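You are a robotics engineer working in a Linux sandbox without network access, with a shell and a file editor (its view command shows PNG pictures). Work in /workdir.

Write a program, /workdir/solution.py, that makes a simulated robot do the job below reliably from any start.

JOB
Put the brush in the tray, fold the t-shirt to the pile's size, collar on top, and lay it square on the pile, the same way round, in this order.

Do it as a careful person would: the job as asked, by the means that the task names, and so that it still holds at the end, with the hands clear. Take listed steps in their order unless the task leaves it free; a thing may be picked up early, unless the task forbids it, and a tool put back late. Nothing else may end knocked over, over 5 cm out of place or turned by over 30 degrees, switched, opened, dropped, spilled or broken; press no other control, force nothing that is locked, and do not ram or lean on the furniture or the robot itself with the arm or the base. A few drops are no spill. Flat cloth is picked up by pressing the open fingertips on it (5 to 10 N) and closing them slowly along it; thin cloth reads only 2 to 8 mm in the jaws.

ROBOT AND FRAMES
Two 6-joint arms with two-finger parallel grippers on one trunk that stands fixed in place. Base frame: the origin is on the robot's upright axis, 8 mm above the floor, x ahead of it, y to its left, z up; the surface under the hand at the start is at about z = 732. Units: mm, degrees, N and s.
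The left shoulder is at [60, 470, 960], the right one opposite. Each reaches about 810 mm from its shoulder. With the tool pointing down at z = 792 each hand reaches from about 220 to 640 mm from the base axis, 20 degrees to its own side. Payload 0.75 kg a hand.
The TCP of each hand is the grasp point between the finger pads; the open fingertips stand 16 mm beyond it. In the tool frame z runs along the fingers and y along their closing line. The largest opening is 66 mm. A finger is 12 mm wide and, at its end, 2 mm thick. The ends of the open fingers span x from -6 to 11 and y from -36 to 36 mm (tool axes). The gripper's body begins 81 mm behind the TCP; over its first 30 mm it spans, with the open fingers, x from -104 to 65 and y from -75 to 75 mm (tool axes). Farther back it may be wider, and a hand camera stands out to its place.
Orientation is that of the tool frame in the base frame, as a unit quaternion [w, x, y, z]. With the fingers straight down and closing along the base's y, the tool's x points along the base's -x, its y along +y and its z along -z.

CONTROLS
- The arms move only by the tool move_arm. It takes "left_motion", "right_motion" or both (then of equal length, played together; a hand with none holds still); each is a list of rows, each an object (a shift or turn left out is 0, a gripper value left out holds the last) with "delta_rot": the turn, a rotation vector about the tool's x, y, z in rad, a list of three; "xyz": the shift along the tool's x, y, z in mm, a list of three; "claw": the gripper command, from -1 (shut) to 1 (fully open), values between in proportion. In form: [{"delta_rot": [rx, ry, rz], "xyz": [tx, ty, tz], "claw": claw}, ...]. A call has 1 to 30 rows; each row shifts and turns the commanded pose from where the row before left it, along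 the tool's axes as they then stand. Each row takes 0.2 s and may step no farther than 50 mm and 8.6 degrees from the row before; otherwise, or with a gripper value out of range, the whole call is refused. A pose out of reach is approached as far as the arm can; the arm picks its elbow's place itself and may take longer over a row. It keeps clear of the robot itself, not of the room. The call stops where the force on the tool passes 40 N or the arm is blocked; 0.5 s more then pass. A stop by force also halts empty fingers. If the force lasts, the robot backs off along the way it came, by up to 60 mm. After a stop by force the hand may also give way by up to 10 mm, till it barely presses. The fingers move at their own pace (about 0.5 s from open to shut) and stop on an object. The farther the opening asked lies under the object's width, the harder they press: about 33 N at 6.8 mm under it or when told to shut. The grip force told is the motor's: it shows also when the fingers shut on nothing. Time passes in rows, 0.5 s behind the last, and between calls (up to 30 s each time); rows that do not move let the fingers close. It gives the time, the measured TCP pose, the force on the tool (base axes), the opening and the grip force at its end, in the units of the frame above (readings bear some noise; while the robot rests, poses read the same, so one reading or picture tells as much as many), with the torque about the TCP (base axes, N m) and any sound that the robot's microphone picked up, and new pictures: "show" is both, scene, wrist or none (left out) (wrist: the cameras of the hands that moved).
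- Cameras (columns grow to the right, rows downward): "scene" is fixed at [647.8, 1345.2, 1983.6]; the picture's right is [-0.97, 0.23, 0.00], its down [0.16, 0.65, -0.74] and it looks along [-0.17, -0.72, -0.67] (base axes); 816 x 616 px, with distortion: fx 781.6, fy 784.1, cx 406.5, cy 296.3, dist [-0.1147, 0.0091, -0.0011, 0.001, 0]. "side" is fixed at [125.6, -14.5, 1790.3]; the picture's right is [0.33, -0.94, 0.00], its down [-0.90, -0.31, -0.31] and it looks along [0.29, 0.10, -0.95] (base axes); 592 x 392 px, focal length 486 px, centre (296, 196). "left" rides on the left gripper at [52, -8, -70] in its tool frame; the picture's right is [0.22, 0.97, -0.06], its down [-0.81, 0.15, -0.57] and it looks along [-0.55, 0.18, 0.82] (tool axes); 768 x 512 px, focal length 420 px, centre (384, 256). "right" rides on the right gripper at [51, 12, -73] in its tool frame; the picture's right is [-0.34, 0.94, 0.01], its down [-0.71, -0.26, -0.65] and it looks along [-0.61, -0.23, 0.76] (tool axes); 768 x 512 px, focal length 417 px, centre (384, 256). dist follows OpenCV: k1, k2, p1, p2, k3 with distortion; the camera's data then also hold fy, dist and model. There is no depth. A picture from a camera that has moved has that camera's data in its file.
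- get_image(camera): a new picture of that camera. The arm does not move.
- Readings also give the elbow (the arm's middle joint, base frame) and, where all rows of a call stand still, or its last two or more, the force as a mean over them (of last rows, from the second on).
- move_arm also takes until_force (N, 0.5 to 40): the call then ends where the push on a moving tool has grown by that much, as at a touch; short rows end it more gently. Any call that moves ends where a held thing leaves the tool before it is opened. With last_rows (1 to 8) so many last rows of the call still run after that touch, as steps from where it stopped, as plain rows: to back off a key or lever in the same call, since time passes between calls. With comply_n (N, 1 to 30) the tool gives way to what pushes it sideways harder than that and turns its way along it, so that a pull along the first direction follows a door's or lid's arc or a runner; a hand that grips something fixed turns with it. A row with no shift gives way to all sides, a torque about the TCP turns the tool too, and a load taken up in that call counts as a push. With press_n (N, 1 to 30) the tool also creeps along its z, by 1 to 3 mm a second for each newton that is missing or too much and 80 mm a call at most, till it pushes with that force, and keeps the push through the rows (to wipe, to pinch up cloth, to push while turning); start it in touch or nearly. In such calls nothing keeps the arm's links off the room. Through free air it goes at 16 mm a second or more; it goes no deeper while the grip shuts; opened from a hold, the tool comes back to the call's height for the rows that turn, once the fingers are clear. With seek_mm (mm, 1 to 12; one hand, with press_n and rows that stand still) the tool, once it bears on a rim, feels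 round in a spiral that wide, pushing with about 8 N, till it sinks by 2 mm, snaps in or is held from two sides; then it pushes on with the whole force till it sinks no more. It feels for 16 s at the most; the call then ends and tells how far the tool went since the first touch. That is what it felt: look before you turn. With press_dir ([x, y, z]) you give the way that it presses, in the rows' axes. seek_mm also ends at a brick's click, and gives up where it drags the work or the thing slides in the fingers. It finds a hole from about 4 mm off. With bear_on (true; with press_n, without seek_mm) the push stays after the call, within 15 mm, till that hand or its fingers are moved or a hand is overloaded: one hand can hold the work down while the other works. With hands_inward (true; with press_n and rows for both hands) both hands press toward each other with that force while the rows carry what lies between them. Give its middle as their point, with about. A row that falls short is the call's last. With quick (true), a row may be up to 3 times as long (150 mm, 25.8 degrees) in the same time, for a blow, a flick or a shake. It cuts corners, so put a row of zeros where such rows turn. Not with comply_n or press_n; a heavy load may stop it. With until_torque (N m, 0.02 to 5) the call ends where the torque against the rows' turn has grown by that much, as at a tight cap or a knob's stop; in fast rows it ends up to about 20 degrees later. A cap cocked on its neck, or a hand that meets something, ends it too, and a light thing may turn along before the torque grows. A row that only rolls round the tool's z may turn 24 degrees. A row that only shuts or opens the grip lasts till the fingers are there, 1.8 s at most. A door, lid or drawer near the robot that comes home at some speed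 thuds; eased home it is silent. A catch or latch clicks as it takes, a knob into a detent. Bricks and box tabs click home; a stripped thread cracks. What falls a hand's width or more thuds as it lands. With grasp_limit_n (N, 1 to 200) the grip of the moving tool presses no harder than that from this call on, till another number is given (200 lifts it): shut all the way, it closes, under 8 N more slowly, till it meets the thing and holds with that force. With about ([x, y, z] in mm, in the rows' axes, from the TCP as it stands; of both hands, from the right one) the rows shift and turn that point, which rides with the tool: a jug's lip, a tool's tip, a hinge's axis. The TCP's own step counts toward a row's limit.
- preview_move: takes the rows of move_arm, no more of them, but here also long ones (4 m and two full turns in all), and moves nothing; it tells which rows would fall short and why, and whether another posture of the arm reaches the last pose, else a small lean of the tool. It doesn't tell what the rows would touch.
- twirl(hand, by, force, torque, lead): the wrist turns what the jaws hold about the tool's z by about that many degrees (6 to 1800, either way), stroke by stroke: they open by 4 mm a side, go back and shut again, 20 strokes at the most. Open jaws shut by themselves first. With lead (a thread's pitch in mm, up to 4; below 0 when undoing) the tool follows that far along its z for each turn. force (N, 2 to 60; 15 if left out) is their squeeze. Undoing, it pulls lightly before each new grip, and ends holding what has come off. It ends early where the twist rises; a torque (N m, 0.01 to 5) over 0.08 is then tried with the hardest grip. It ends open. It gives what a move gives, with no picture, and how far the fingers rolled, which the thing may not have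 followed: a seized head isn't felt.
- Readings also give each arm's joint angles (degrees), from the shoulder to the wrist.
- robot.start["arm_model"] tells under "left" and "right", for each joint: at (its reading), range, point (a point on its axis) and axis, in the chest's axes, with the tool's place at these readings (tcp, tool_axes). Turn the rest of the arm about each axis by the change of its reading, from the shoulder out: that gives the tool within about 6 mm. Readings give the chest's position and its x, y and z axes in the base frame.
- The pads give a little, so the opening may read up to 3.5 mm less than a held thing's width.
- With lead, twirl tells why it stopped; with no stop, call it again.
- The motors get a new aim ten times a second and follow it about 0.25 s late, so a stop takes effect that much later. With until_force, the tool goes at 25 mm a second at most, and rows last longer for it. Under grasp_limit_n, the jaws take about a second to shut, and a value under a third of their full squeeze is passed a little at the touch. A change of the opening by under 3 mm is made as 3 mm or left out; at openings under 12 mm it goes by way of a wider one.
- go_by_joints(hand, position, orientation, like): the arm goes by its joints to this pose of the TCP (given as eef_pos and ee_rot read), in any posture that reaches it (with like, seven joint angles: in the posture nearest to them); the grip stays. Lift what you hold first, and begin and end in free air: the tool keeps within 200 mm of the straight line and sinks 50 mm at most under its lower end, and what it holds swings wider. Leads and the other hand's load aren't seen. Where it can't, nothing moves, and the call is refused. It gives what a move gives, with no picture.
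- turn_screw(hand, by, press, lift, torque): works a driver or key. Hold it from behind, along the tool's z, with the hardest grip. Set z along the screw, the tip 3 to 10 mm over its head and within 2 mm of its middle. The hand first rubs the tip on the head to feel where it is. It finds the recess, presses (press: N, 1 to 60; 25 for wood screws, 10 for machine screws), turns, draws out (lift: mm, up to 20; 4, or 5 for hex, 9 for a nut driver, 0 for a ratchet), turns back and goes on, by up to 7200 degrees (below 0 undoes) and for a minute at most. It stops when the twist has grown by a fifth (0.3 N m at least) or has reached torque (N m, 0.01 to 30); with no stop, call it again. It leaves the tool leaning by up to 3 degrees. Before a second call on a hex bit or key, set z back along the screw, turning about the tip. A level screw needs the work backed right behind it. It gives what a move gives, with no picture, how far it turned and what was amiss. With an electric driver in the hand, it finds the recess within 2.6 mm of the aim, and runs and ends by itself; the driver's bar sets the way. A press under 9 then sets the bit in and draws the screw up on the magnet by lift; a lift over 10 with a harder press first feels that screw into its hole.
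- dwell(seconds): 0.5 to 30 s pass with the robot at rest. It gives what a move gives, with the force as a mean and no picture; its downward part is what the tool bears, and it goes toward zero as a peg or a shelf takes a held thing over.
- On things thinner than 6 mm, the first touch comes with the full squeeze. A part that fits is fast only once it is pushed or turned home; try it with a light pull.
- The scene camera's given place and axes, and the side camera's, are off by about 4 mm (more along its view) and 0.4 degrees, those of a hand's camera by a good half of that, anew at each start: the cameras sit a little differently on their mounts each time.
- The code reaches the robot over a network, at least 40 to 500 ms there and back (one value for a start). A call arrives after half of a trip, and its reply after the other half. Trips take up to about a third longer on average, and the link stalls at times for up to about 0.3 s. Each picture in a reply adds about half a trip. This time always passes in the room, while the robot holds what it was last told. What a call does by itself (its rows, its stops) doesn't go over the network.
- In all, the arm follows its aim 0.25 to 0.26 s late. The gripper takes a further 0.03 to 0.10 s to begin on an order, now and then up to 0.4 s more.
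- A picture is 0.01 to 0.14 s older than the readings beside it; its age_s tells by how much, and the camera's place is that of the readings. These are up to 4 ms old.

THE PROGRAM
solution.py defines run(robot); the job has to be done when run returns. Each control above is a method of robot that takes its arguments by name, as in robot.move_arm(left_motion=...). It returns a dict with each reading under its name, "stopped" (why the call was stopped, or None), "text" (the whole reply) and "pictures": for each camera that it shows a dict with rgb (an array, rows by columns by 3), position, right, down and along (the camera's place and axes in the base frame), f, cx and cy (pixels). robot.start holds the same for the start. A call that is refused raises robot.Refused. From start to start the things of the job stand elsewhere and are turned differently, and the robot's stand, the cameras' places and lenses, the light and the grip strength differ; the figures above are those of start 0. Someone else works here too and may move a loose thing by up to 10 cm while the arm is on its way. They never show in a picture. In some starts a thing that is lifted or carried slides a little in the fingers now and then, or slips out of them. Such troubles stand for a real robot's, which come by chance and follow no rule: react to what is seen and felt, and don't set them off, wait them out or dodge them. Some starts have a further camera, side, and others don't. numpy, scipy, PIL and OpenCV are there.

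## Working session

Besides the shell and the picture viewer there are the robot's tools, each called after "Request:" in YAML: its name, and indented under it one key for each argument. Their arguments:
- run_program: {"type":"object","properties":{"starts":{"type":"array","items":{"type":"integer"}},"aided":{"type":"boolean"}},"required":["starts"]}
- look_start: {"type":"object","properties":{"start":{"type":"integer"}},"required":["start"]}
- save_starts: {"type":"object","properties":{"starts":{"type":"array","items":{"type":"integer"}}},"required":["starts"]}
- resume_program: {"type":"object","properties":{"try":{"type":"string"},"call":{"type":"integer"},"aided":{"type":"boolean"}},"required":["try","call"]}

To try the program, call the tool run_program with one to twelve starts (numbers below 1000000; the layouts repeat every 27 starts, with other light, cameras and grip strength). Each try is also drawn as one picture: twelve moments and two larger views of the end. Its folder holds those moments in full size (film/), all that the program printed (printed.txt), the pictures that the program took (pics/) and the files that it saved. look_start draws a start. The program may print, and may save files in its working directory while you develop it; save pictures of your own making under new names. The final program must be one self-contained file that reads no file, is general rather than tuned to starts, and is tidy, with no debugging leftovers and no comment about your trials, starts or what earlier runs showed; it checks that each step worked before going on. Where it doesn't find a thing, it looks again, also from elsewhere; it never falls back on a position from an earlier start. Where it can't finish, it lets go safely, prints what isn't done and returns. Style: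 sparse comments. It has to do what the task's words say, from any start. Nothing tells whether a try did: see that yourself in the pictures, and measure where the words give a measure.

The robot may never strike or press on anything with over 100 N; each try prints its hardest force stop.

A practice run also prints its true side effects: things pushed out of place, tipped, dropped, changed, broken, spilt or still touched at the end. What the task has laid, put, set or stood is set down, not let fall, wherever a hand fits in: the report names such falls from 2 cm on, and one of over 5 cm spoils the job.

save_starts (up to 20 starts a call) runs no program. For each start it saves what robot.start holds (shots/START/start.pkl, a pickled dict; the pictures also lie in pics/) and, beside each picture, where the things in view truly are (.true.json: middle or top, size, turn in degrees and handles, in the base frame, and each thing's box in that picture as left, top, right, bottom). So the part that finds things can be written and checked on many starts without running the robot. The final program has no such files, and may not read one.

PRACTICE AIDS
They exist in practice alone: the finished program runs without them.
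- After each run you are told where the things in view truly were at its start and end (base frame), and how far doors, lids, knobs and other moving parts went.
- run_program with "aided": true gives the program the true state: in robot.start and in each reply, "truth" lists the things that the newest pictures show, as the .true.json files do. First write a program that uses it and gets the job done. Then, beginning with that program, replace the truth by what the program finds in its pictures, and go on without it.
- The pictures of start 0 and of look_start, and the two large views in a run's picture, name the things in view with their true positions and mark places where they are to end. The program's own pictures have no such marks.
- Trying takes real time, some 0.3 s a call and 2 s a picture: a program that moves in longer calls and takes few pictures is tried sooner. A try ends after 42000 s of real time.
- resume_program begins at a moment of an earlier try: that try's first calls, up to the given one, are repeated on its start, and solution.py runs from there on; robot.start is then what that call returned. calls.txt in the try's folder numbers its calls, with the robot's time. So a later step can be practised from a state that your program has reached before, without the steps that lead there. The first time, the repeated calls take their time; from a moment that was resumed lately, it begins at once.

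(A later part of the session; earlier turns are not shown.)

```bash
cd /workdir && cat src/c_arms.py src/e_job.py
```

```text
# ---------------------------------------------------------------- moving the arms

def glide(a, b, share):
    swing = Rotation.from_matrix(a.axes.T @ b.axes).as_rotvec()
    return Pose(a.tip + share * (b.tip - a.tip), a.axes @ Rotation.from_rotvec(share * swing).as_matrix())


def raised(pose, by):
    return Pose(pose.tip + by * UP, pose.axes)


def withdrawn(pose, by):
    return Pose(pose.tip - by * pose.axes[:, 2], pose.axes)


def gaping(pose, width):
    """The pose that keeps a leaning hand's lower fingertip in place when it opens to this width."""
    across = pose.axes[:, 1] * np.sign(pose.axes[2, 1])
    return Pose(pose.tip + max(width - 8, 0) / 2 * across, pose.axes)


def within_reach(hand, pose):
    """Leans the tool a little about its tip, if the arm's length or the robot's deck would stop it otherwise."""
    for _ in range(15):
        d = pose.tip - WRIST_TO_TIP * pose.axes[:, 2] - SHOULDER[hand]
        if reach_left(d) < 2:
            swing = Rotation.from_rotvec(np.cross(d, UP) / norm(d[:2]), degrees=True).as_matrix()
        elif off_deck(pose.tip + HAND_CORNERS @ pose.axes.T) < 6:
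            swing = turn("y", 2)
        else:
            break
        pose = Pose(pose.tip, swing @ pose.axes)
    return pose


def lean_and_yaw(axes):
    pivot = np.cross(axes[:, 2], UP)
    lean = pivot / max(norm(pivot), 1e-9) * np.arccos(np.clip(-axes[2, 2], -1, 1))
    return lean, bearing(-Rotation.from_rotvec(-lean).apply(axes[:, 0]))


def flight(hand, a, b, floor, obstacles):
    """Waypoints from a to b that stay above floor and turn the wrist the way its limits allow."""
    (lean_a, yaw_a), (lean_b, yaw_b) = lean_and_yaw(a.axes), lean_and_yaw(b.axes)
    start, end = (point(p.tip, max(p.tip[2], floor)) for p in (a, b))
    s = np.linspace(0, 1, 25)[:, None]
    arch, short = 4 * s * (1 - s), wrap(yaw_b - yaw_a)
    options = []
    for sweep, upright, bow in itertools.product((short, short - 360 * np.sign(short)), (0, 1), (0, 70, -70)):
        tips = start + s * (end - start) + arch * (bow, 0, 0)
        leans = Rotation.from_rotvec((lean_a + s * (lean_b - lean_a)) * (1 - upright * arch))
        axes = leans.as_matrix() @ turn("z", yaw_a + s * sweep) @ down()
        cost = strain(hand, tips, axes, obstacles).mean() + abs(sweep) / 100 + 0.2 * upright + abs(bow) / 300
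        options.append((cost, [Pose(*p) for p in zip(tips, axes)]))
    return min(options, key=lambda o: o[0])[1] + [b]


class Arms:
    """Moves the hands to true poses, allowing for the joint offsets that the cameras have shown."""

    def __init__(self, robot, belief):
        self.robot, self.belief, self.state = robot, belief, robot.start
        self.command = {h: self.reading(h) for h in HANDS}

    def reading(self, hand):
        axes = Rotation.from_quat(np.roll(self.state[hand + "_ee_rot"], -1)).as_matrix()
        return Pose(np.array(self.state[hand + "_eef_pos"]) + TCP_TO_TIP * axes[:, 2], axes)

    def as_true(self, hand, read):
        swing, shift = misread(linkage(hand, *read), self.belief[hand + " arm"])
        return Pose(swing @ read.tip + shift, swing @ read.axes)

    def as_read(self, hand, true):
        swing, shift = misread(linkage(hand, *true), -self.belief[hand + " arm"])
        return within_reach(hand, Pose(swing @ true.tip + shift, swing @ true.axes))

    def pose(self, hand):
        return self.as_true(hand, self.reading(hand))

    def aim(self, hand):
        return self.as_true(hand, self.command[hand])

    def width(self, hand):
        return self.state[hand + "_width"]

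    def push(self, hand):
        return self.state[hand + "_ft_force"][2]

    def play(self, paths, widths=None):
        """One row for each pose, as read, of the paths. Tells whether all of them ran."""
        count = len(next(iter(paths.values())))
        for first in range(0, count, 30):
            motions = {h + "_motion": [] for h in paths}
            for h, i in itertools.product(paths, range(first, min(first + 30, count))):
                a, b = self.command[h], paths[h][i]
                shift = b.tip - a.tip - TCP_TO_TIP * (b.axes - a.axes)[:, 2]
                row = {"xyz": (shift @ a.axes).round(4).tolist(),
                       "delta_rot": Rotation.from_matrix(a.axes.T @ b.axes).as_rotvec().round(7).tolist()}
                if widths:
                    row["claw"] = float(min(2 * widths[min(i, len(widths) - 1)] / OPEN - 1, 1))
                motions[h + "_motion"].append(row)
                self.command[h] = b
            self.state = self.robot.move_arm(**motions)
            if self.state["stopped"] or "out of reach" in self.state["text"]:
                self.command.update({h: self.reading(h) for h in paths})
                return False
        return True

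    def follow(self, routes, step=45, width=None):
        """Takes the hands through their waypoints together, by at most step mm a row."""
        routes = {h: [self.command[h]] + [self.as_read(h, p) for p in waypoints] for h, waypoints in routes.items()}
        lengths = np.max([[max(norm(b.tip - a.tip) / step, Rotation.from_matrix(a.axes.T @ b.axes).magnitude() / 0.14)
                           for a, b in zip(r, r[1:])] for r in routes.values()], 0) + 1e-6
        marks = np.append(0, np.cumsum(lengths))
        spots = np.linspace(0, marks[-1], int(np.ceil(marks[-1])) + 1)[1:]
        spots = np.interp(spots, marks, np.arange(len(marks))) - 1e-9
        paths = {h: [glide(r[int(s)], r[int(s) + 1], s % 1) for s in spots] for h, r in routes.items()}
        return self.play(paths, None if width is None else [width])

    def move(self, goals, **options):
        return self.follow({h: [goal] for h, goal in goals.items()}, **options)

    def grip(self, hand, width):
        self.play({hand: [self.command[hand]]}, [width])

    def settle(self, goals, within=3, along=(1, 1, 1)):
        """Makes up for most of what the soft joints leave the hands short of their goals."""
        short = {h: (goal.tip - self.pose(h).tip) * along for h, goal in goals.items()}
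        aims = {h: Pose(self.aim(h).tip + 0.7 * d.clip(-25, 25), goals[h].axes) for h, d in short.items() if norm(d) > within}
        if aims:
            self.move(aims, step=20)

    def fly(self, goals, floor, obstacles, width=None):
        for step in (45, 20):
            if self.follow({h: flight(h, self.aim(h), goal, floor, obstacles) for h, goal in goals.items()}, step, width):
                return True
        return all(norm(self.pose(h).tip - goal.tip) < 25 for h, goal in goals.items())

    def touch_down(self, goals, force, most=30):
        """Lowers the hands slowly to where they should touch, and on until each bears down with about this force."""
        sunk = dict.fromkeys(goals, 0.5 * force)
        moving = goals
        while moving and self.move({h: raised(goals[h], -sunk[h]) for h in moving}, step=8):
            moving = [h for h in goals if self.push(h) < force - 2 and sunk[h] < most]
            sunk.update({h: sunk[h] + np.clip(0.7 * (force - self.push(h)), 4, 7) for h in moving})
        return sunk


# ---------------------------------------------------------------- the job

FIXED = ("scene", "side")
VIEWING = np.array([down(*angles) for angles in itertools.product(range(0, 360, 15), range(-30, 31, 10), range(-30, 31, 15))])
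GRASPING = np.array(list(itertools.product((0, 180), range(-30, 46, 5), range(-35, 36, 5))))


class Job:
    def __init__(self, robot):
        self.robot, self.scene = robot, Scene()
        self.arms = Arms(robot, self.scene.belief)
        self.lenses, self.obstacles = {}, {}
        self.right_limit, self.pile = -600.0, PILE
        self.clutter = np.zeros(FLOOR_PLAN.shape[:2], bool)
        self.clear = self.home = self.spot = self.dock = self.collar_side = None

    # ---- looking and getting about

    def view(self, name, picture):
        on_hand = (self.arms.reading(name), self.arms.width(name)) if name in HANDS else ()
        view = View(self.scene.belief, name, picture, *on_hand)
        if name in self.scene.palettes:
            view.classify(*self.scene.palettes[name])
        if on_hand:
            tip, axes = on_hand[0]
            self.lenses[name] = (view.position - tip) @ axes, view.axes @ (0, -0.2, 0.98) @ axes
        return view

    def look(self, *cameras):
        cameras = [c for c in cameras if c != "side" or c in self.robot.start["pictures"]]
        return [self.view(c, self.robot.get_image(camera=c)["pictures"][c]) for c in cameras]

    def hazards(self):
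        """The table, the unknown room beyond its right end, and the things found on it."""
        table, off_clutter = self.scene.table, room_map(self.clutter)

        def surroundings(points):
            height = points[..., 2] - table
            return (cramp(2 * np.minimum(height, points[..., 1] - self.right_limit))
                    + 4 * cramp(np.maximum(off_clutter(points[..., :2]) - 15, height - 220), 0))
        return [surroundings, *(box(*o) for o in self.obstacles.values())]

    def fly(self, goals, height=130, width=None):
        if not self.arms.fly(goals, self.scene.table + height, self.hazards(), width):
            raise Trouble("an arm is held up on its way")

    def vantage(self, hand, target, distance):
        """A pose from which the hand's camera looks down on target."""
        lens, sight = self.lenses[hand]
        tips = point(target, self.scene.table) - VIEWING @ (lens + distance * sight)
        slant = np.degrees(np.arccos(np.clip(-(VIEWING @ sight)[:, 2], -1, 1)))
        change = np.degrees(Rotation.from_matrix(self.arms.aim(hand).axes.T @ VIEWING).magnitude())
        costs = strain(hand, tips, VIEWING, self.hazards()) + (slant / 18) ** 2 + (change / 90) ** 2
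        if costs.min() > UNFIT:
            easy = SHOULDER[hand][:2] + (380, -100 * SIDE[hand])
            return self.vantage(hand, easy + 0.8 * (target[:2] - easy), 0.95 * distance + 15)
        return Pose(tips[costs.argmin()], VIEWING[costs.argmin()])

    def look_down(self, targets, distance, *cameras):
        self.fly({h: self.vantage(h, target, distance) for h, target in targets.items()}, width=OPEN)
        return self.look(*targets, *cameras)

    def parked(self, hand):
        return Pose(np.array([370, 400 * SIDE[hand], self.scene.table + 300]), down(-65 * SIDE[hand]))

    def easiest(self, hand, tips, axes, extra=0):
        costs = strain(hand, np.broadcast_to(tips, axes.shape[:-1]), axes, self.hazards()) + extra
        return costs.min(), costs.argmin()

    def approach(self, goals):
        """Brings both hands to neighbouring poses, each from its own side."""
        self.fly({h: Pose(goal.tip + (0, 130 * SIDE[h], 70), goal.axes) for h, goal in goals.items()}, width=OPEN)
        if not self.arms.follow({h: [raised(goal, 40), goal] for h, goal in goals.items()}):
            self.arms.move(goals, step=20)

    def hunt(self, shape, views, hand, targets, **how):
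        """Finds a shape in the views, adding views of the targets for as long as it does not show."""
        for target in targets:
            if self.scene.find(shape, views, **how):
                return
            views += self.look_down({hand: target}, 400, *FIXED)
        if not self.scene.find(shape, views, **how):
            raise Trouble(f"the {shape.name} is not to be seen")

    @staticmethod
    def sweep(hand):
        return [SHOULDER[hand][:2] + r * heading(-SIDE[hand] * a) for r, a in ((330, 30), (400, -5), (580, 10), (600, 35))]

    def survey(self):
        scene = self.scene
        views = [self.view(*item) for item in self.robot.start["pictures"].items()]
        self.fly({h: self.parked(h) for h in HANDS}, width=OPEN)
        views += self.look(*HANDS, *FIXED)
        scene.learn_colours(views)
        wide = (50, 35, 25, 16, 10, 6, 4, 4)
        score, shirt = scene.search(SHIRT, views, angles=range(0, 360, 10))
        if score < 0.4:
            shirt = np.array([420, 0, 180])
        views += self.look_down({h: shirt[:2] + (0, 240 * SIDE[h]) for h in HANDS}, 400, *FIXED)
        self.fly({h: Pose(point(shirt[:2] + (-70, 230 * SIDE[h]), scene.table + 170), turn("y", -35) @ down(-90 * SIDE[h], -5))
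                  for h in HANDS})
        views += self.look(*HANDS)
        scene.learn_colours(views)
        self.hunt(SHIRT, views, "right", self.sweep("right"), gates=wide, angles=range(0, 360, 6))
        self.hunt(PILE, views, "right", self.sweep("right"), besides=[SHIRT], turns=(0, 180))
        self.hunt(TRAY, views, "left", self.sweep("left"), near=SHOULDER["left"], within=560)
        self.right_limit = scene.outline(PILE)[:, 1].min() - 75
        views += self.look_down({"left": scene.place(TRAY), "right": scene.place(PILE)}, 380, *FIXED)
        self.hunt(PILE, views, "right", [], besides=[SHIRT], turns=(0, 180))
        scene.refine(TRAY, views[-4:])
        self.hunt(BRUSH, views, "right", self.sweep("right")[::-1])
        self.clear, self.clutter = scene.chart(views)

    # ---- the brush

    def brush_grasp(self, hand, floor):
        place = self.scene.place(BRUSH)
        axes = np.array([down(place[2] + yaw, pitch, roll) for yaw, pitch, roll in GRASPING])
        tips = point(place, floor + 26) + 8 * axes[..., 2]
        cost, i = self.easiest(hand, tips, axes, (GRASPING[:, 1] / 22) ** 2 + (GRASPING[:, 2] / 12) ** 2)
        return cost, Pose(tips[i], axes[i]), GRASPING[i, 1]

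    def holds_brush(self, hand):
        return 25 < self.arms.width(hand) < 56

    def floor_under(self, place):
        return self.scene.table + 7 * (nearest_on(self.scene.outline(SHIRT), place[None, :2])[0][0] > 0)

    def pick_brush(self, hand):
        """Gives the pitch at which the hand holds the brush, or None if it was not where it was expected."""
        arms, scene = self.arms, self.scene
        expected = scene.place(BRUSH)
        _, grasp, pitch = self.brush_grasp(hand, self.floor_under(expected))
        self.fly({hand: withdrawn(grasp, 85)}, 110, OPEN)
        if not scene.find(BRUSH, self.look(hand), near=expected):
            return None
        off = scene.place(BRUSH) - expected
        if norm(off[:2]) > 20 or abs(wrap(off[2], 180)) > 12:
            return None
        grasp = Pose(grasp.tip + point(off, 0), turn("z", wrap(off[2], 180)) @ grasp.axes)
        for distance, step, within in ((30, 20, 3), (0, 12, 5)):
            if not arms.move({hand: withdrawn(grasp, distance)}, step=step):
                return None
            arms.settle({hand: withdrawn(grasp, distance)}, within)
        arms.grip(hand, 0)
        NOTE(self, "grasp", {hand: grasp})
        if self.holds_brush(hand):
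            arms.move({hand: raised(grasp, 40)}, step=20)
        return pitch if self.holds_brush(hand) else None

    def tray_pose(self, hand, pitch):
        place = self.scene.place(TRAY)
        axes = np.array([down(place[2] + yaw, pitch) for yaw in (0, 180)])
        tips = point(place, self.scene.table + 30) + 8 * axes[..., 2]
< truncated lines 305-364 >
...] = scene.place(TRAY), scene.size(TRAY) / 2, scene.table + 45
                return
        raise Trouble("the brush does not end up in the tray")

    # ---- the t-shirt

    def room(self, *shapes):
        """Distances from the clutter and these things, and from the table's edges."""
        blocked = np.any([self.clutter] + [covered(self.scene.outline(shape)) for shape in (TRAY, *shapes)], 0)
        return room_map(blocked), room_map(~self.clear)

    def crosswise(self, place):
        """A garment's place, headed across it from the edge that the hands hold."""
        return point(place, wrap(place[2] - 90 * self.collar_side))

    def fold_line(self):
        return shifted(self.crosswise(self.scene.place(SHIRT)), -PINCH_LINE)

    def choose_pinch(self):
        options = []
        for side, at_collar, at_bottom in itertools.product((1, -1), (112, 95), (112, 95, 80, 62)):
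            self.collar_side = side
            grips = dict(zip(HANDS[::side], (side * at_collar, -side * at_bottom)))
            stations = first_fold(self.fold_line(), np.zeros(3), self.scene.table)[:3]
            cost = route(stations, grips, self.hazards())[0] + ((112 - at_collar) ** 2 + (112 - at_bottom) ** 2) / 25 ** 2
            options.append((cost, side, grips))
        cost, self.collar_side, grips = min(options, key=lambda o: o[0])
        return grips

    def choose_places(self, grips):
        """Where to fold the shirt, and where to bring the pile, so that both hands reach both."""
        z, (room, inset), hazards = self.scene.table, self.room(), self.hazards()
        footprint, even = rectangle(2 * HALF_WIDTH + 10, 310, 20), {h: 110 * SIDE[h] for h in HANDS}
        rim = np.linspace(footprint, np.roll(footprint, 1, 0), 6).reshape(-1, 2)

        def rated(xs, ys, angles, height, rows, least_inset):
            places = [np.array(p, float) for p in itertools.product(xs, ys, angles)]
            return [(route(stations_over(p, height, rows), even, hazards)[0] + (30 / room(to_world(p, rim)).min()) ** 2, p)
                    for p in places if room(to_world(p, rim)).min() > 20 and inset(p[:2]) > least_inset]

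        docks = rated(range(340, 501, 20), range(-240, -139, 25), (-12, 0, 12), self.scene.top(PILE), LAY[1::2], 90)
        spots = rated(range(450, 601, 30), range(70, 211, 28), range(-30, 31, 15), z, TAKE[1:] + LAY[3:4], 140)
        pairs, home = {}, self.scene.place(PILE)
        for (spot_cost, spot), (dock_cost, dock) in itertools.product(spots, docks):
            if gap_between(to_world(spot, footprint), to_world(dock, footprint)) > 35:
                cost = spot_cost + 2 * dock_cost + self.collar_side * dock[2] / 15 + max(0, dock[0] + 40 - home[0]) / 20
                pairs.setdefault(tuple(spot), []).append((cost, spot, dock))
        best = sorted((min(p, key=lambda o: o[0]) for p in pairs.values()), key=lambda o: o[0])[:30]
        if not best:
            raise Trouble("there is no room to fold the t-shirt")
        cost, self.spot, self.dock = min(((cost + route(first_fold(self.fold_line(), spot, z), grips, hazards)[0], spot, dock)
                                          for cost, spot, dock in best), key=lambda o: o[0])
        return cost

    def holds_cloth(self):
        return all(2 < self.arms.width(h) < 25 for h in HANDS)

    def learn_height(self, thickness):
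        """Both hands bear on the table through this much cloth."""
        def resting(hand):
            pose = self.arms.reading(hand)
            corners = pose.tip + np.array([[x, y * self.arms.width(hand) / 2, 0] for x in (-6, 11) for y in (-1, 1)]) @ pose.axes.T

            def misfit(errors, table):
                swing, shift = misread(linkage(hand, *pose), errors)
                return ((corners @ swing[2]).min() + shift[2] - table - thickness) / 1.5
            return (hand + " arm", "table"), misfit
        self.scene.belief.learn([[resting(h) for h in HANDS if self.arms.push(h) > 7]])

    def lay(self, poses):
        """Carries the shirt through the rest of a route and lets go of it at the end."""
        arms, top = self.arms, -len(LAY)
        for part, step in ((slice(None, top + 1), 35), (slice(top + 1, top + 4), 35), (slice(top + 4, None), 30)):
            goals = {h: p[part][-1] for h, p in poses.items()}
            if not arms.follow({h: p[part] for h, p in poses.items()}, step):
                arms.move(goals, step=step)
            NOTE(self, "lay", goals)
            if part.start is None:
                self.robot.dwell(seconds=1)
            if not self.holds_cloth():
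                raise Trouble("the t-shirt slipped from the fingers")
        arms.settle(goals, 4)
        NOTE(self, "laid", goals, FIXED, [np.degrees(np.arccos(-g.axes[2, 2])).round() for g in goals.values()])
        arms.play({h: [arms.as_read(h, gaping(goal, w)) for w in (20, 32)] for h, goal in goals.items()}, [22, 34])
        back = (poses["left"][-1].tip - poses["left"][-3].tip) * (1, 1, 0)
        back /= norm(back)
        arms.follow({h: [Pose(gaping(goal, 34).tip + out * back + up * UP, goal.axes) for out, up in ((20, 10), (40, 35), (45, 90))]
                     for h, goal in goals.items()}, 25)

    def fold_shirt(self):
        arms, scene = self.arms, self.scene
        self.fly({h: self.parked(h) for h in HANDS}, width=OPEN)
        self.hunt(SHIRT, self.look(*HANDS, *FIXED), "right", [scene.place(SHIRT)], near=scene.place(SHIRT),
                  angles=scene.place(SHIRT)[2] + np.arange(-24, 25, 6))
        grips = self.choose_pinch()
        cost = self.choose_places(grips)
        NOTE(self, "plan", None, (), self.collar_side, grips, self.spot, self.dock, round(cost, 1))
        if cost > 4 * UNFIT:
            raise Trouble("the t-shirt is out of reach")
        poses = route(first_fold(self.fold_line(), self.spot, scene.table), grips, self.hazards())[1]
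        self.approach({h: p[0] for h, p in poses.items()})
        scene.refine(SHIRT, self.look(*HANDS))
        poses = route(first_fold(self.fold_line(), self.spot, scene.table), grips, self.hazards())[1]
        on_cloth = {h: raised(p[1], 12) for h, p in poses.items()}
        for force in (12, 16, 20):
            above = {h: raised(p, 22) for h, p in on_cloth.items()}
            arms.move(above, width=OPEN)
            arms.settle(above)
            NOTE(self, "above", above)
            sunk = arms.touch_down(on_cloth, force)
            NOTE(self, "press", on_cloth, (), sunk)
            widths = [54, 42, 30, 18, 6, 0, 0]
            pressed = {h: [raised(arms.command[h], 0.7 * (-1) ** k) for k in range(len(widths))] for h in HANDS}
            self.learn_height(1)
            arms.play(pressed, widths)
            NOTE(self, "pinch", on_cloth, HANDS)
            if self.holds_cloth():
                break
        else:
            raise Trouble("the fingers get no hold of the t-shirt")
        poses = route(first_fold(self.fold_line(), self.spot, scene.table), grips, self.hazards())[1]
        self.lay({h: p[2:] for h, p in poses.items()})

    def measure_folded(self):
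        scene = self.scene
        views = self.look_down({"left": self.spot, "right": scene.place(PILE)}, 400, *FIXED)
        self.hunt(FOLDED, views, "left", [self.spot + (0, 150, 0)], near=self.spot, within=120, besides=[PILE],
                  angles=self.spot[2] + 90 * self.collar_side + np.arange(-24, 25, 6), gates=(25, 16, 10, 7, 6))
        self.track_pile(scene.place(PILE), views)
        self.home = scene.place(PILE)
        NOTE(self, "folded")

    # ---- the pile

    def track_pile(self, expected, views=None, besides=(FOLDED,)):
        views = views or self.look_down({"right": expected}, 400, *FIXED)
        self.hunt(self.pile, views, "right", self.sweep("right")[:2], near=expected, within=200, besides=besides,
                  angles=expected[2] + np.arange(-56, 57, 7))

    def stroke_trouble(self, besides):
        """Rates strokes by the room that they leave round the pile and the right wrist."""
        (room, inset), trail = self.room(*besides), 110 * (self.pile is STACK)

        def trouble(places, strokes):
            cost = 0
            for share in (0, 0.5, 1):
                at = slid(places, strokes, share)
                force, rim = heading(at[:, 2] + strokes[:, 2] - strokes[:, 4]), to_world(at[:, None], RIM)
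                wrist = to_world(at, strokes[:, :2]) - trail * force
                d = wrist - SHOULDER["right"][:2]
                reach = np.hypot(dot(d, force), np.maximum(abs(dot(d, force[:, ::-1] * (1, -1))) - 60, 0))
                lacks = [(reach - 570) * 0.4, 2 * (reach - 560 - trail / 2), 150 - norm(d), 185 - wrist[:, 0],
                         self.right_limit + 70 - wrist[:, 1], (70 - room(wrist)) * 0.5]
                if share:
                    lacks += [1.5 * (25 - room(rim).min(1)), 80 - inset(at[:, :2]), DECK_FRONT + 6 - rim[..., 0].min(1)]
                cost += (np.maximum(lacks, 0) ** 2).sum(0) / 100
            return cost
        return trouble

    def stroke_path(self, places, spot, z, angles, dislike):
        """The right hand's poses on a spot of the moving pile, at the easiest of these angles to it."""
        tips = np.array([point(xy, z) for xy in to_world(places, spot)])
        axes = turn("z", places[:, 2:]) @ np.array([down(*a) for a in angles])[:, None]
        costs = strain("right", np.broadcast_to(tips, axes.shape[:-1]), axes, self.hazards()).max(1) + dislike
        NOTE(self, "lean", None, (), angles[costs.argmin()], costs.min().round(1))
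        return [Pose(*p) for p in zip(tips, axes[costs.argmin()])]

    def drag(self, stroke, places):
        arms, top = self.arms, self.scene.top(PILE)
        angles = np.array(list(itertools.product(range(0, 360, 30), (-15, 0, 15))))
        dislike = (wrap(angles[:, 0] + places[:, 2].mean() - 80) / 60) ** 2 + abs(angles[:, 1]) / 15
        path = self.stroke_path(places, stroke[:2], top, angles, dislike)
        self.fly({"right": raised(path[0], 22)}, 110, OPEN)
        arms.settle({"right": raised(path[0], 22)}, 5)
        sunk = arms.touch_down({"right": path[0]}, 10, most=25)["right"]
        if arms.follow({"right": [raised(p, -sunk) for p in path[1:]]}, 16):
            arms.settle({"right": raised(path[-1], -sunk)}, 6, along=(1, 1, 0))
        NOTE(self, "drawn", {"right": path[-1]})
        arms.move({"right": raised(arms.pose("right"), 50)}, step=25)

    def nudge(self, stroke, places):
        arms = self.arms
        lean, flip, roll = np.array(list(itertools.product(range(10, 41, 5), (1, -1), range(-30, 31, 10)))).T
        square_on = stroke[2] - stroke[4]
        angles = np.column_stack([square_on + 90 * (1 - flip), flip * lean, roll])
        places = np.vstack([shifted(places[0], *(-28 * heading(square_on))), places, shifted(places[-1], *(-24 * heading(square_on)))])
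        path = self.stroke_path(places, stroke[:2], self.scene.table + 9, angles, ((lean - 35) / 11) ** 2 + (roll / 20) ** 2)
        self.fly({"right": raised(path[0], 30)}, 140, 8)
        arms.move({"right": raised(path[0], 3)}, step=10)
        arms.settle({"right": path[0]})
        for part in np.array_split(np.arange(1, len(path) - 1), 1 + stroke[3] // 70):
            if not arms.follow({"right": [path[i] for i in part]}, 12):
                break
            arms.settle({"right": path[part[-1]]}, 6)
            NOTE(self, "pushed", {"right": path[part[-1]]})
        end = arms.pose("right")
        end = Pose(end.tip + path[-1].tip - path[-2].tip + 10 * UP, end.axes)
        if not arms.follow({"right": [end, raised(end, 100)]}, 25):
            arms.move({"right": raised(arms.pose("right"), 100)}, step=25)

    def move_pile(self, goal, within, angle, besides=()):
        strokes, act = (PUSHES, self.nudge) if self.pile is STACK else (DRAGS, self.drag)
        for _ in range(9):
            place = self.scene.place(self.pile)
            if norm(place[:2] - goal[:2]) < within and abs(wrap(place[2] - goal[2])) < angle:
                return True
            plan = plan_strokes(place, goal, strokes, self.stroke_trouble(besides))
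            places = slid(place, plan[0], np.linspace(0, 1, 12))
            NOTE(self, "stroke", None, (), plan.astype(int).tolist(), "to", places[-1].round())
            act(plan[0], places)
            self.track_pile(places[-1], besides=besides)
            NOTE(self, "tracked")
        return False

    def fetch_pile(self):
        self.fly({"left": self.parked("left")})
        self.move_pile(self.dock + (0, 0, 90 * self.collar_side), 18, 9, [FOLDED])

    def second_route(self):
        scene = self.scene
        spot, goal = (shifted(place, 0, 0, -90 * self.collar_side) for place in (scene.place(FOLDED), shifted(scene.place(PILE), -4)))
        spot = shifted(spot, HALF_WIDTH - scene.size(FOLDED)[1] / 2)
        spot[2], goal[2] = wrap(spot[2]), wrap(goal[2])
        self.obstacles["pile"] = scene.place(PILE), scene.size(PILE) / 2, scene.top(PILE)
        return route(second_fold(spot, goal, scene.table, scene.top(PILE)), {h: 110 * SIDE[h] for h in HANDS}, self.hazards())

    def stack_shirt(self):
        arms, scene = self.arms, self.scene
        cost, poses = self.second_route()
        NOTE(self, "plan2", None, (), round(cost, 1))
        if cost > 4 * UNFIT:
            raise Trouble("the pile is out of the left hand's reach")
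        self.approach({h: p[0] for h, p in poses.items()})
        views = self.look(*HANDS)
        scene.refine(FOLDED, views, (10, 6))
        cost, poses = self.second_route()
        inside = {h: gaping(p[2], 56) for h, p in poses.items()}
        back = (poses["left"][1].tip - poses["left"][2].tip) * (1, 1, 0)
        outside = {h: Pose(p.tip + 42 * back / norm(back), p.axes) for h, p in inside.items()}
        arms.move({h: raised(p, 16) for h, p in outside.items()}, step=25, width=56)
        arms.move({h: raised(p, 2) for h, p in outside.items()}, step=7)
        arms.settle(outside, 2.5)
        NOTE(self, "out2", outside)
        arms.move(inside, step=9)
        NOTE(self, "in2", inside, HANDS)
        widths = [44, 32, 20, 8, 0]
        arms.play({h: [arms.as_read(h, raised(gaping(p[2], w), 1.5 * (w == 0))) for w in widths] for h, p in poses.items()}, widths)
        NOTE(self, "shut2", {h: p[2] for h, p in poses.items()}, HANDS)
        if not self.holds_cloth():
            raise Trouble("the fingers get no hold of the folded t-shirt")
        self.lay({h: p[3:] for h, p in poses.items()})
        del self.obstacles["pile"]
        self.fly({"left": self.parked("left"), "right": self.parked("right")}, width=OPEN)
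        NOTE(self, "stacked", None, FIXED)

    def return_pile(self):
        self.pile = STACK
        self.track_pile(self.scene.place(PILE), besides=())
        NOTE(self, "tracked")
        self.move_pile(shifted(self.home, -4), 18, 8)


STEPS = ["survey", "stow_brush", "fold_shirt", "measure_folded", "fetch_pile", "stack_shirt", "return_pile"]
```

```bash
cd /workdir && sed -n 150,220p src/e_job.py; cat src/d_eyes.py
```

```text
            arms.move({hand: raised(grasp, 40)}, step=20)
        return pitch if self.holds_brush(hand) else None

    def tray_pose(self, hand, pitch):
        place = self.scene.place(TRAY)
        axes = np.array([down(place[2] + yaw, pitch) for yaw in (0, 180)])
        tips = point(place, self.scene.table + 30) + 8 * axes[..., 2]
        cost, i = self.easiest(hand, tips, axes)
        return Pose(tips[i], axes[i])

    def relay_pose(self, pitch):
        """Where to set the brush down for the left hand to take it upright."""
        options, hazards = [], self.hazards()
        for x, y, yaw in itertools.product(range(340, 481, 20), range(-40, 121, 20), range(0, 91, 15)):
            spot, axes = np.array([x, y]), down(yaw, pitch)
            tip = point(spot, self.floor_under(spot) + 26) + 8 * axes[:, 2]
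            cost = strain("right", tip, axes, hazards) + self.easiest("left", tip, np.array([down(yaw), down(yaw + 180)]))[0]
            cost += (norm(spot - self.scene.place(SHIRT)[:2]) / 150) ** 2 + (max(0, self.scene.place(SHIRT)[0] - 70 - x) / 25) ** 2
            options.append((cost + abs(abs(yaw) - 70) / 100, Pose(tip, axes)))
        return min(options, key=lambda o: o[0])[1]

    def carry_brush(self, hand, goal, height):
        self.arms.fly({hand: raised(goal, height)}, goal.tip[2] + height, self.hazards())
        return self.holds_brush(hand)

    def set_brush_down(self, hand, goal):
        arms = self.arms
        arms.settle({hand: raised(goal, 42)}, along=(1, 1, 0))
        arms.move({hand: raised(goal, 12)}, step=14)
        arms.touch_down({hand: goal}, 6, most=16)
        arms.grip(hand, arms.width(hand) + 14)
        arms.move({hand: withdrawn(goal, 70)}, step=25)

    def tray_has_moved(self, hand):
        """Judged coarsely, since the brush in the hand hides much of the tray."""
        scene, views = self.scene, self.look(hand, *FIXED)
        before = scene.place(TRAY)
        (score, now), (old_score, _) = (scene.search(TRAY, views, near=before, within=r) for r in (150, 8))
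        return score > max(0.7, old_score + 0.15) and norm((now - before)[:2]) > 18 and scene.find(TRAY, views, near=before)

    def deliver_brush(self, hand, pitch):
        """The left hand takes the brush to the tray, the right hand to where the left can reach it."""
        for _ in range(3):
            goal = self.tray_pose(hand, pitch) if hand == "left" else self.relay_pose(pitch)
            if not self.carry_brush(hand, goal, 42):
                return
            if hand == "right" or not self.tray_has_moved(hand):
                break
        self.set_brush_down(hand, goal)

    def stow_brush(self):
        arms, scene = self.arms, self.scene
        for _ in range(10):
            costs = {h: self.brush_grasp(h, scene.table)[0] for h in HANDS}
            hand, other = HANDS if costs["left"] < max(4, costs["right"]) else HANDS[::-1]
            if SIDE[other] * arms.pose(other).tip[1] < 330:
                self.fly({other: self.parked(other)})
            pitch = self.pick_brush(hand)
            if pitch is not None:
                self.deliver_brush(hand, pitch)
            views = self.look_down({hand: scene.place(BRUSH) if pitch is None else arms.pose(hand).tip}, 300, *FIXED)
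            self.hunt(BRUSH, views, hand, self.sweep(hand))
            NOTE(self, "brush", None, (), hand, pitch, round(costs[hand], 1), errs(self))
            if hand == "left":
                scene.find(TRAY, views, near=scene.place(TRAY), holding=[BRUSH])
            if nearest_on(scene.outline(TRAY), scene.outline(BRUSH))[0].min() > 0:
                self.obstacles["tray"] = scene.place(TRAY), scene.size(TRAY) / 2, scene.table + 45
                return
        raise Trouble("the brush does not end up in the tray")

    # ---- the t-shirt


# ---------------------------------------------------------------- seeing

HIDDEN, TABLE, CLOTH, WOOD, GREY, OTHER = range(6)
CELL = 5.0
FLOOR_PLAN = np.stack(np.meshgrid(np.arange(50, 1000, CELL), np.arange(-950, 700, CELL), indexing="ij"), -1)
FINGER = np.array([[x, y, 3] for x in (-8, 13) for y in (-3, 6)] + [[x, y, -60] for x in (-28, 28) for y in (-2, 45)])

# Nominal outlines (mm, a collar toward +x) and the heights of foot and rim. The fit may stretch an outline
# along and across, raise its rim, taper it, and shift and turn its foot, each by about as much as give says.
Shape = namedtuple("Shape", "name label ground outline heights give")
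SHIRT = Shape("t-shirt", CLOTH, (TABLE,), mirrored([(146, 0), (151, 50), (162, 69), (139, 112), (139, 214), (94, 214),
                                                    (20, 324), (-95, 251), (-82, 215), (-141, 215)]),
              (1, 6), (0.02, 0.02, 1, 0, 0, 0, 0))
PILE = Shape("pile", CLOTH, (TABLE,), mirrored([(131, 0), (136, 48), (146, 62), (131, 78), (120, 112), (-141, 108)]),
             (3, 37), (0.03, 0.03, 3, 0.02, 10, 10, 3))
FOLDED = Shape("folded t-shirt", CLOTH, (TABLE,), mirrored([(146, 0), (151, 50), (162, 69), (139, 114), (-141, 114)]),
               (2, 12), (0.04, 0.1, 4, 0.05, 0, 0, 0))
STACK = Shape("stack", CLOTH, (TABLE,), mirrored([(138, 0), (142, 50), (150, 65), (130, 116), (-143, 114)]),
              (3, 62), (0.04, 0.05, 6, 0.04, 10, 10, 3))
BRUSH = Shape("brush", WOOD, (TABLE, CLOTH, GREY), rectangle(125, 42, 3), (22, 34), (0.06, 0.06, 2, 0, 0, 0, 0))
TRAY = Shape("tray", GREY, (TABLE, CLOTH), rectangle(171, 85, 5), (2, 23), (0.06, 0.06, 2, 0, 0, 0, 0))


def grown(mask, size):
    return cv2.dilate(mask.astype(np.uint8), cv2.getStructuringElement(cv2.MORPH_ELLIPSE, (size, size))) > 0


def opened(mask, size):
    return grown(~grown(~mask, size), size)


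def covered(outline):
    cells = np.round((outline - FLOOR_PLAN[0, 0]) / CELL).astype(np.int32)
    return cv2.fillPoly(np.zeros(FLOOR_PLAN.shape[:2], np.uint8), [cells[:, ::-1].copy()], 1) > 0


def room_map(blocked):
    """A function giving the distance of points from the blocked cells of the floor plan."""
    room = CELL * cv2.distanceTransform((~blocked).astype(np.uint8), cv2.DIST_L2, 5).clip(0, 200)

    def at(xy):
        cells = np.round((xy - FLOOR_PLAN[0, 0]) / CELL).astype(int).clip(0, np.array(room.shape) - 1)
        return room[cells[..., 0], cells[..., 1]]
    return at


def commonest(samples):
    counts, bounds = np.histogram(samples[:, 0], 100, (-1, 1))
    peak = bounds[np.convolve(counts, [1, 2, 3, 2, 1], "same").argmax()] + 0.01
    return np.median(samples[abs(samples[:, 0] - peak) < 0.06], 0)


class Belief:
    """A Gaussian estimate of named groups of unknowns."""

    def __init__(self):
        self.mean, self.cov, self.slots = np.zeros(0), np.zeros((0, 0)), {}

    def __getitem__(self, name):
        return self.mean[self.slots[name]]

    def assume(self, name, mean, doubt):
        """Starts the leading unknowns of a group afresh."""
        if name not in self.slots:
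            self.slots[name] = len(self.mean) + np.arange(len(mean))
            self.mean, self.cov = np.pad(self.mean, (0, len(mean))), np.pad(self.cov, (0, len(mean)))
        slots = self.slots[name][:len(mean)]
        self.cov[slots], self.cov[:, slots] = 0, 0
        self.mean[slots], self.cov[slots, slots] = mean, np.square(doubt)

    def learn(self, rounds):
        """Gauss-Newton steps; each round lists terms (groups, function of them giving misfits in sigmas)."""
        prior, cov = self.mean, self.cov
        for terms in rounds:
            weight, pull = np.zeros_like(cov), np.zeros_like(prior)
            for names, misfit in terms:
                slots = np.concatenate([self.slots[n] for n in names])
                cuts = np.cumsum([len(self.slots[n]) for n in names])[:-1]
                free = cov[slots, slots] > 0
                errors = misfit(*np.split(self.mean[slots], cuts))
                slopes = np.array([misfit(*np.split(self.mean[slots] + nudge, cuts)) - errors
                                   for nudge in 1e-4 * np.eye(len(slots))[free]]) / 1e-4
                weight[np.ix_(slots[free], slots[free])] += slopes @ slopes.T
                pull[slots[free]] -= slopes @ errors
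            self.cov = np.linalg.solve(np.eye(len(cov)) + cov @ weight, cov)
            self.mean = prior + self.cov @ (pull + weight @ (self.mean - prior))


class View:
    """A picture, with its pixels sorted by colour, and the camera that took it."""

    def __init__(self, belief, name, picture, pose=None, width=OPEN):
        self.belief, self.name = belief, name
        self.groups = (name,) if pose is None else (name, name + " arm")
        self.joints = None if pose is None else linkage(name, *pose)
        self.position = np.array(picture["position"], float)
        self.axes = np.stack([picture[k] for k in ("right", "down", "along")], 1)
        self.focal = np.array([picture["f"], picture.get("fy") or picture["f"]])
        self.centre = np.array([picture["cx"], picture["cy"]]) - 0.5
        self.dist = np.zeros(5) if picture.get("dist") is None else np.array(picture["dist"], float)
        red, green, blue = np.log(cv2.split(cv2.GaussianBlur(picture["rgb"].astype(np.float32), (0, 0), 1.0) + 3))
        self.colours = np.dstack([blue - red, green - (red + blue) / 2, (red + green + blue) / 3])
        self.fingers = np.zeros(red.shape, np.uint8)
        for side in () if pose is None else (-1, 1):
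            finger = pose.tip + (FINGER + (0, width / 2, 0)) * (1, side, 1) @ pose.axes.T
            pixels = self.pixels((finger - self.position) @ self.axes)
            cv2.fillConvexPoly(self.fingers, cv2.convexHull(pixels.astype(np.int32)), 1)
        self.labels = None

    def camera(self, mount, arm=None):
        position = self.position + self.axes @ mount[3:]
        axes = self.axes @ Rotation.from_rotvec(mount[:3], degrees=True).as_matrix()
        swing, shift = (np.eye(3), 0) if arm is None else misread(self.joints, arm)
        return swing @ position + shift, swing @ axes

    def believed(self):
        return self.camera(*(self.belief[g] for g in self.groups))

    def pixels(self, d):
        x, y = np.moveaxis(d[..., :2] / np.maximum(d[..., 2:], 1), -1, 0)
        k1, k2, p1, p2, k3 = self.dist
        r = np.minimum(x * x + y * y, 1)
        scale = 1 + r * (k1 + r * (k2 + r * k3)) + np.clip(2 * (p1 * y + p2 * x), -0.1, 0.1)
        return np.stack([x * scale + p2 * r, y * scale + p1 * r], -1) * self.focal + self.centre

    def from_above(self, image, z):
        """The image laid out on the floor plan, as if all in it were at height z."""
        position, axes = self.believed()
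        pixels = self.pixels((FLOOR_PLAN - position[:2]) @ axes[:2] + (z - position[2]) * axes[2])
        return cv2.remap(image, pixels.clip(-9, 9999).astype(np.float32), None, cv2.INTER_NEAREST)

    def bright_colours(self, z):
        in_front = (abs(FLOOR_PLAN - (480, -60)) < (250, 520)).all(-1)
        colours = self.from_above(self.colours, z)[in_front]
        return colours[(colours[:, 2] > np.percentile(self.colours[..., 2], 90) - 0.8) & (abs(colours[:, 1]) < 0.22)]

    def classify(self, table, cloth):
        blue = (self.colours[..., 0] - table[0]) / (cloth[0] - table[0])
        green = self.colours[..., 1] - table[1] - blue.clip(0, 1) * (cloth[1] - table[1])
        light = self.colours[..., 2] - table[2]
        plain = abs(green) < 0.13
        rules = [(WOOD, (blue < -0.38) & (light > -1.0) & (abs(green) < 0.3)),
                 (TABLE, plain & (blue < 0.26) & (light > -0.7)),
                 (CLOTH, plain & (blue > 0.76) & (light > -0.7)),
                 (HIDDEN, self.fingers > 0),
                 (TABLE, plain & (blue < 0.15) & (light > -1.3)),
                 (CLOTH, plain & (blue > 0.82) & (light > -1.3)),
                 (GREY, plain & (blue > 0.3) & (light < 0))]
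        self.labels = np.select([r[1] for r in rules], [r[0] for r in rules], OTHER).astype(np.uint8)

    def edges(self, shape):
        """Pairs of lines of sight: on the border of a shape's colour, and a pixel farther in."""
        inner, outer = (cv2.distanceTransform((~opened(mask, 3)).astype(np.uint8), cv2.DIST_L2, 3)
                        for mask in (self.labels == shape.label, np.isin(self.labels, shape.ground)))
        inside = inner < outer
        edge = grown(inside, 3) & grown(~inside, 3) & (inner < 4) & (outer < 4) & grown(opened(inside, 9), 5)
        blurred = cv2.GaussianBlur(inside.astype(np.float32), (0, 0), 2.5)
        inward = np.stack([cv2.Sobel(blurred, -1, *order)[edge] for order in ((1, 0), (0, 1))], -1)
        pixels = np.argwhere(edge)[:, ::-1]
        if not len(pixels):
            return np.zeros((2, 0, 3))
        flat = (np.stack([pixels, pixels + inward]) - self.centre) / self.focal
        flat = cv2.undistortPoints(flat.reshape(-1, 1, 2), np.eye(3), self.dist).reshape(2, -1, 2)
        return np.dstack([flat, np.ones(flat.shape[:2])])


def hits(camera, rays, z):
    position, rays = camera[0], rays @ camera[1].T
    return position[:2] + rays[..., :2] * ((z - position[2]) / np.minimum(rays[..., 2], -0.05))[..., None]


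def on_shape(shape, values, table, camera, rays, level):
    """Where lines of sight pass a thing, in its outline's coordinates; level runs from its foot (0) to its rim (1)."""
    z = table + shape.heights[0] + level * (shape.heights[1] + values[5] - shape.heights[0])
    local = to_local(values, hits(camera, rays, z))
    local = np.where(np.less(level, 0.5)[..., None], to_local(values[7:], local), local) / values[3:5]
    return local * (1 - values[6] * local[..., :1] / 140 * (0, 1))


class Scene:
    """What is known of the table, the things on it, and the errors of the arms and cameras."""

    def __init__(self):
        self.belief, self.palettes = Belief(), {}
        self.belief.assume("table", [TABLE_HEIGHT], [10])
        for name in ("scene", "side"):
            self.belief.assume(name, np.zeros(6), [0.3, 0.3, 0.3, 3, 3, 6])
        for h in HANDS:
            self.belief.assume(h, np.zeros(6), [0.2, 0.2, 0.2, 1.5, 1.5, 3])
            self.belief.assume(h + " arm", np.zeros(9), [3, 2, 2, 5, 2, 4, 4, 4, 3])
            tips = [SHOULDER[h] + point(r * heading(-SIDE[h] * a), -200) for r in (380, 560) for a in (10, 50)]
            self.belief.learn([[self.nearly_true(h, Pose(tip, down())) for tip in tips]])

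    @staticmethod
    def nearly_true(hand, pose):
        def misfit(errors):
            swing, shift = misread(linkage(hand, *pose), errors)
            return (swing @ pose.tip + shift - pose.tip) / 6
        return (hand + " arm",), misfit

    @property
    def table(self):
        return self.belief["table"][0]

    def place(self, shape):
        return self.belief[shape.name][:3]

    def outline(self, shape):
        return to_world(self.place(shape), shape.outline * self.belief[shape.name][3:5])

    def size(self, shape):
        return np.ptp(shape.outline, axis=0) * self.belief[shape.name][3:5]

    def top(self, shape):
        return self.table + shape.heights[1] + self.belief[shape.name][5] + 3

    def learn_colours(self, views):
        """Each camera's colours of the table and the cloth: the commonest warm one and the commonest blue one."""
        for name in {v.name for v in views}:
            colours = np.vstack([v.bright_colours(self.table) for v in views if v.name == name])
            warm = colours[colours[:, 0] < 0.03]
            table = commonest(warm) if len(warm) > 100 else np.array([-0.25, 0.03, 4.9])
            blue = colours[colours[:, 0] > table[0] + 0.42]
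            self.palettes[name] = table, commonest(blue) if len(blue) > 100 else table + (0.6, -0.05, 0)
        for view in views:
            view.classify(*self.palettes[view.name])

    def search(self, shape, views, near=None, within=150, angles=range(-90, 90, 10), besides=(), holding=()):
        """The best score (1 is perfect) and place for a shape in the views seen from above."""
        labels = np.array([v.from_above(v.labels, self.table + 0.8 * shape.heights[1]) for v in views])
        own = np.isin(labels, [s.label for s in (shape, *holding)])
        yes, no = own.sum(0), (np.isin(labels, (TABLE, CLOTH)) & ~own).sum(0)
        evidence = ((yes - no) / np.maximum(yes + no, 1)).astype(np.float32)
        for other in besides:
            evidence[covered(self.outline(other))] = 0
        allowed = True if near is None else norm(FLOOR_PLAN - near[:2]) < within
        radius = int(norm(shape.outline).max() / CELL) + 6
        window = CELL * np.mgrid[-radius:radius + 1, -radius:radius + 1].reshape(2, -1).T
        depth = nearest_on(shape.outline, window)[0].reshape(2 * radius + 1, -1)
        found = []
        for angle in angles:
            turned = cv2.warpAffine(depth, cv2.getRotationMatrix2D((radius, radius), angle, 1), depth.shape, borderValue=-99)
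            inside, around = (cv2.filter2D(evidence, -1, part / part.sum(), borderType=cv2.BORDER_CONSTANT)
                              for part in (turned > 5, abs(turned + 16) < 10))
            scores = np.minimum(inside, (inside - around) / 2) * allowed
            found.append((scores.max(), *FLOOR_PLAN.reshape(-1, 2)[scores.argmax()], angle))
        return max(found)[0], np.array(max(found)[1:])

    def edge_term(self, shape, view, rays, gate):
        """Matches a view's edges to a thing's outline, about one for every 8 mm, and gives their misfit."""
        values, camera, levels = self.belief[shape.name], view.believed(), np.linspace(0, 1, 4)
        passing = on_shape(shape, values, self.table, camera, rays[:, :, None], levels)
        _, keep = np.unique(np.round(passing[0, :, -1] / 10) @ (1, 1000), return_index=True)
        keep = keep[norm(passing[0, keep, -1]) < norm(shape.outline).max() + 2 * gate + 40]
        rays, (spots, inner) = rays[0, keep], passing[:, keep].reshape(2, -1, 2)
        depth, spot, normal = nearest_on(shape.outline, spots)
        level = depth.reshape(-1, 4).argmax(1)
        pick = 4 * np.arange(len(level)) + level
        inward = (inner - spots)[pick]
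        steepness = -(rays @ camera[1][2]) / norm(rays)
        good = (abs(depth[pick]) < 2 * gate) & (steepness > 0.3) & (dot(inward, normal[pick]) > 0.7 * norm(inward))
        rays, level, pick = rays[good], levels[level[good]], pick[good]
        grain = (camera[0][2] - self.table) / steepness[good] ** 2 / view.focal[0]
        sigma = np.hypot(3 + 40 * shape.give[3], 2 * grain) * np.hypot(1, 2 * depth[pick] / gate) * max(1, gate / 12)

        def misfit(values, table, *errors):
            return dot(on_shape(shape, values, table, view.camera(*errors), rays, level) - spot[pick], normal[pick]) / sigma
        return (shape.name, "table", *view.groups), misfit, depth[pick]

    def refine(self, shape, views, gates=(14, 8, 5, 4)):
        """Fits all unknowns to the shape's edges in these views; gives about how many of them agree."""
        edges = [(view, view.edges(shape)) for view in views]
        self.belief.learn([self.edge_term(shape, *edge, gate)[:2] for edge in edges] for gate in gates)
        return sum(np.exp(-(self.edge_term(shape, *edge, 4)[2] / 2.5) ** 2).sum() for edge in edges)

    def suppose(self, shape, place):
        if shape.name not in self.belief.slots:
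            self.belief.assume(shape.name, [0, 0, 0, 1, 1, 0, 0, 0, 0, 0], [0, 0, 0, *shape.give])
        self.belief.assume(shape.name, place, [20, 20, 10])

    def find(self, shape, views, gates=(14, 8, 5, 4), turns=(0,), **where):
        """Searches for a shape and fits it; of several turns, keeps the one that its edges bear out."""
        score, place = self.search(shape, views, **where)
        self.score = score
        if score < 0.58:
            return False
        self.suppose(shape, place)
        belief, fits = self.belief, []
        mean, cov = belief.mean, belief.cov
        for angle in turns:
            belief.mean, belief.cov = mean.copy(), cov.copy()
            self.suppose(shape, place + (0, 0, angle))
            fits.append((self.refine(shape, views, gates), belief.mean, belief.cov))
        self.fits = [round(f[0]) for f in fits]
        _, belief.mean, belief.cov = max(fits, key=lambda fit: fit[0])
        return True

    def chart(self, views):
        """The cells of the floor plan that most views show as free table, and those behind them that are not."""
        ballots = {}
        for view in views:
            labels = view.from_above(view.labels, self.table)
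            plain = view.from_above(view.colours[..., 2], self.table) < self.palettes[view.name][0][2] + 0.22
            ballot = opened((labels == TABLE) & plain, 5), np.isin(labels, (TABLE, GREY, OTHER))
            ballots.setdefault(tuple(view.position.round()), []).append(ballot)
        free, seen = np.sum([np.any(ballot, 0) for ballot in ballots.values()], 0)
        clear = free > 0.42 * seen
        for shape in (SHIRT, PILE, BRUSH, TRAY):
            clear |= grown(covered(self.outline(shape)), 9)
        parts = cv2.connectedComponents(clear.astype(np.uint8))[1]
        clear = ~opened(parts != np.bincount(parts[clear]).argmax(), 5)
        return clear, ~clear & (np.cumsum(clear, 0) > 8)
```

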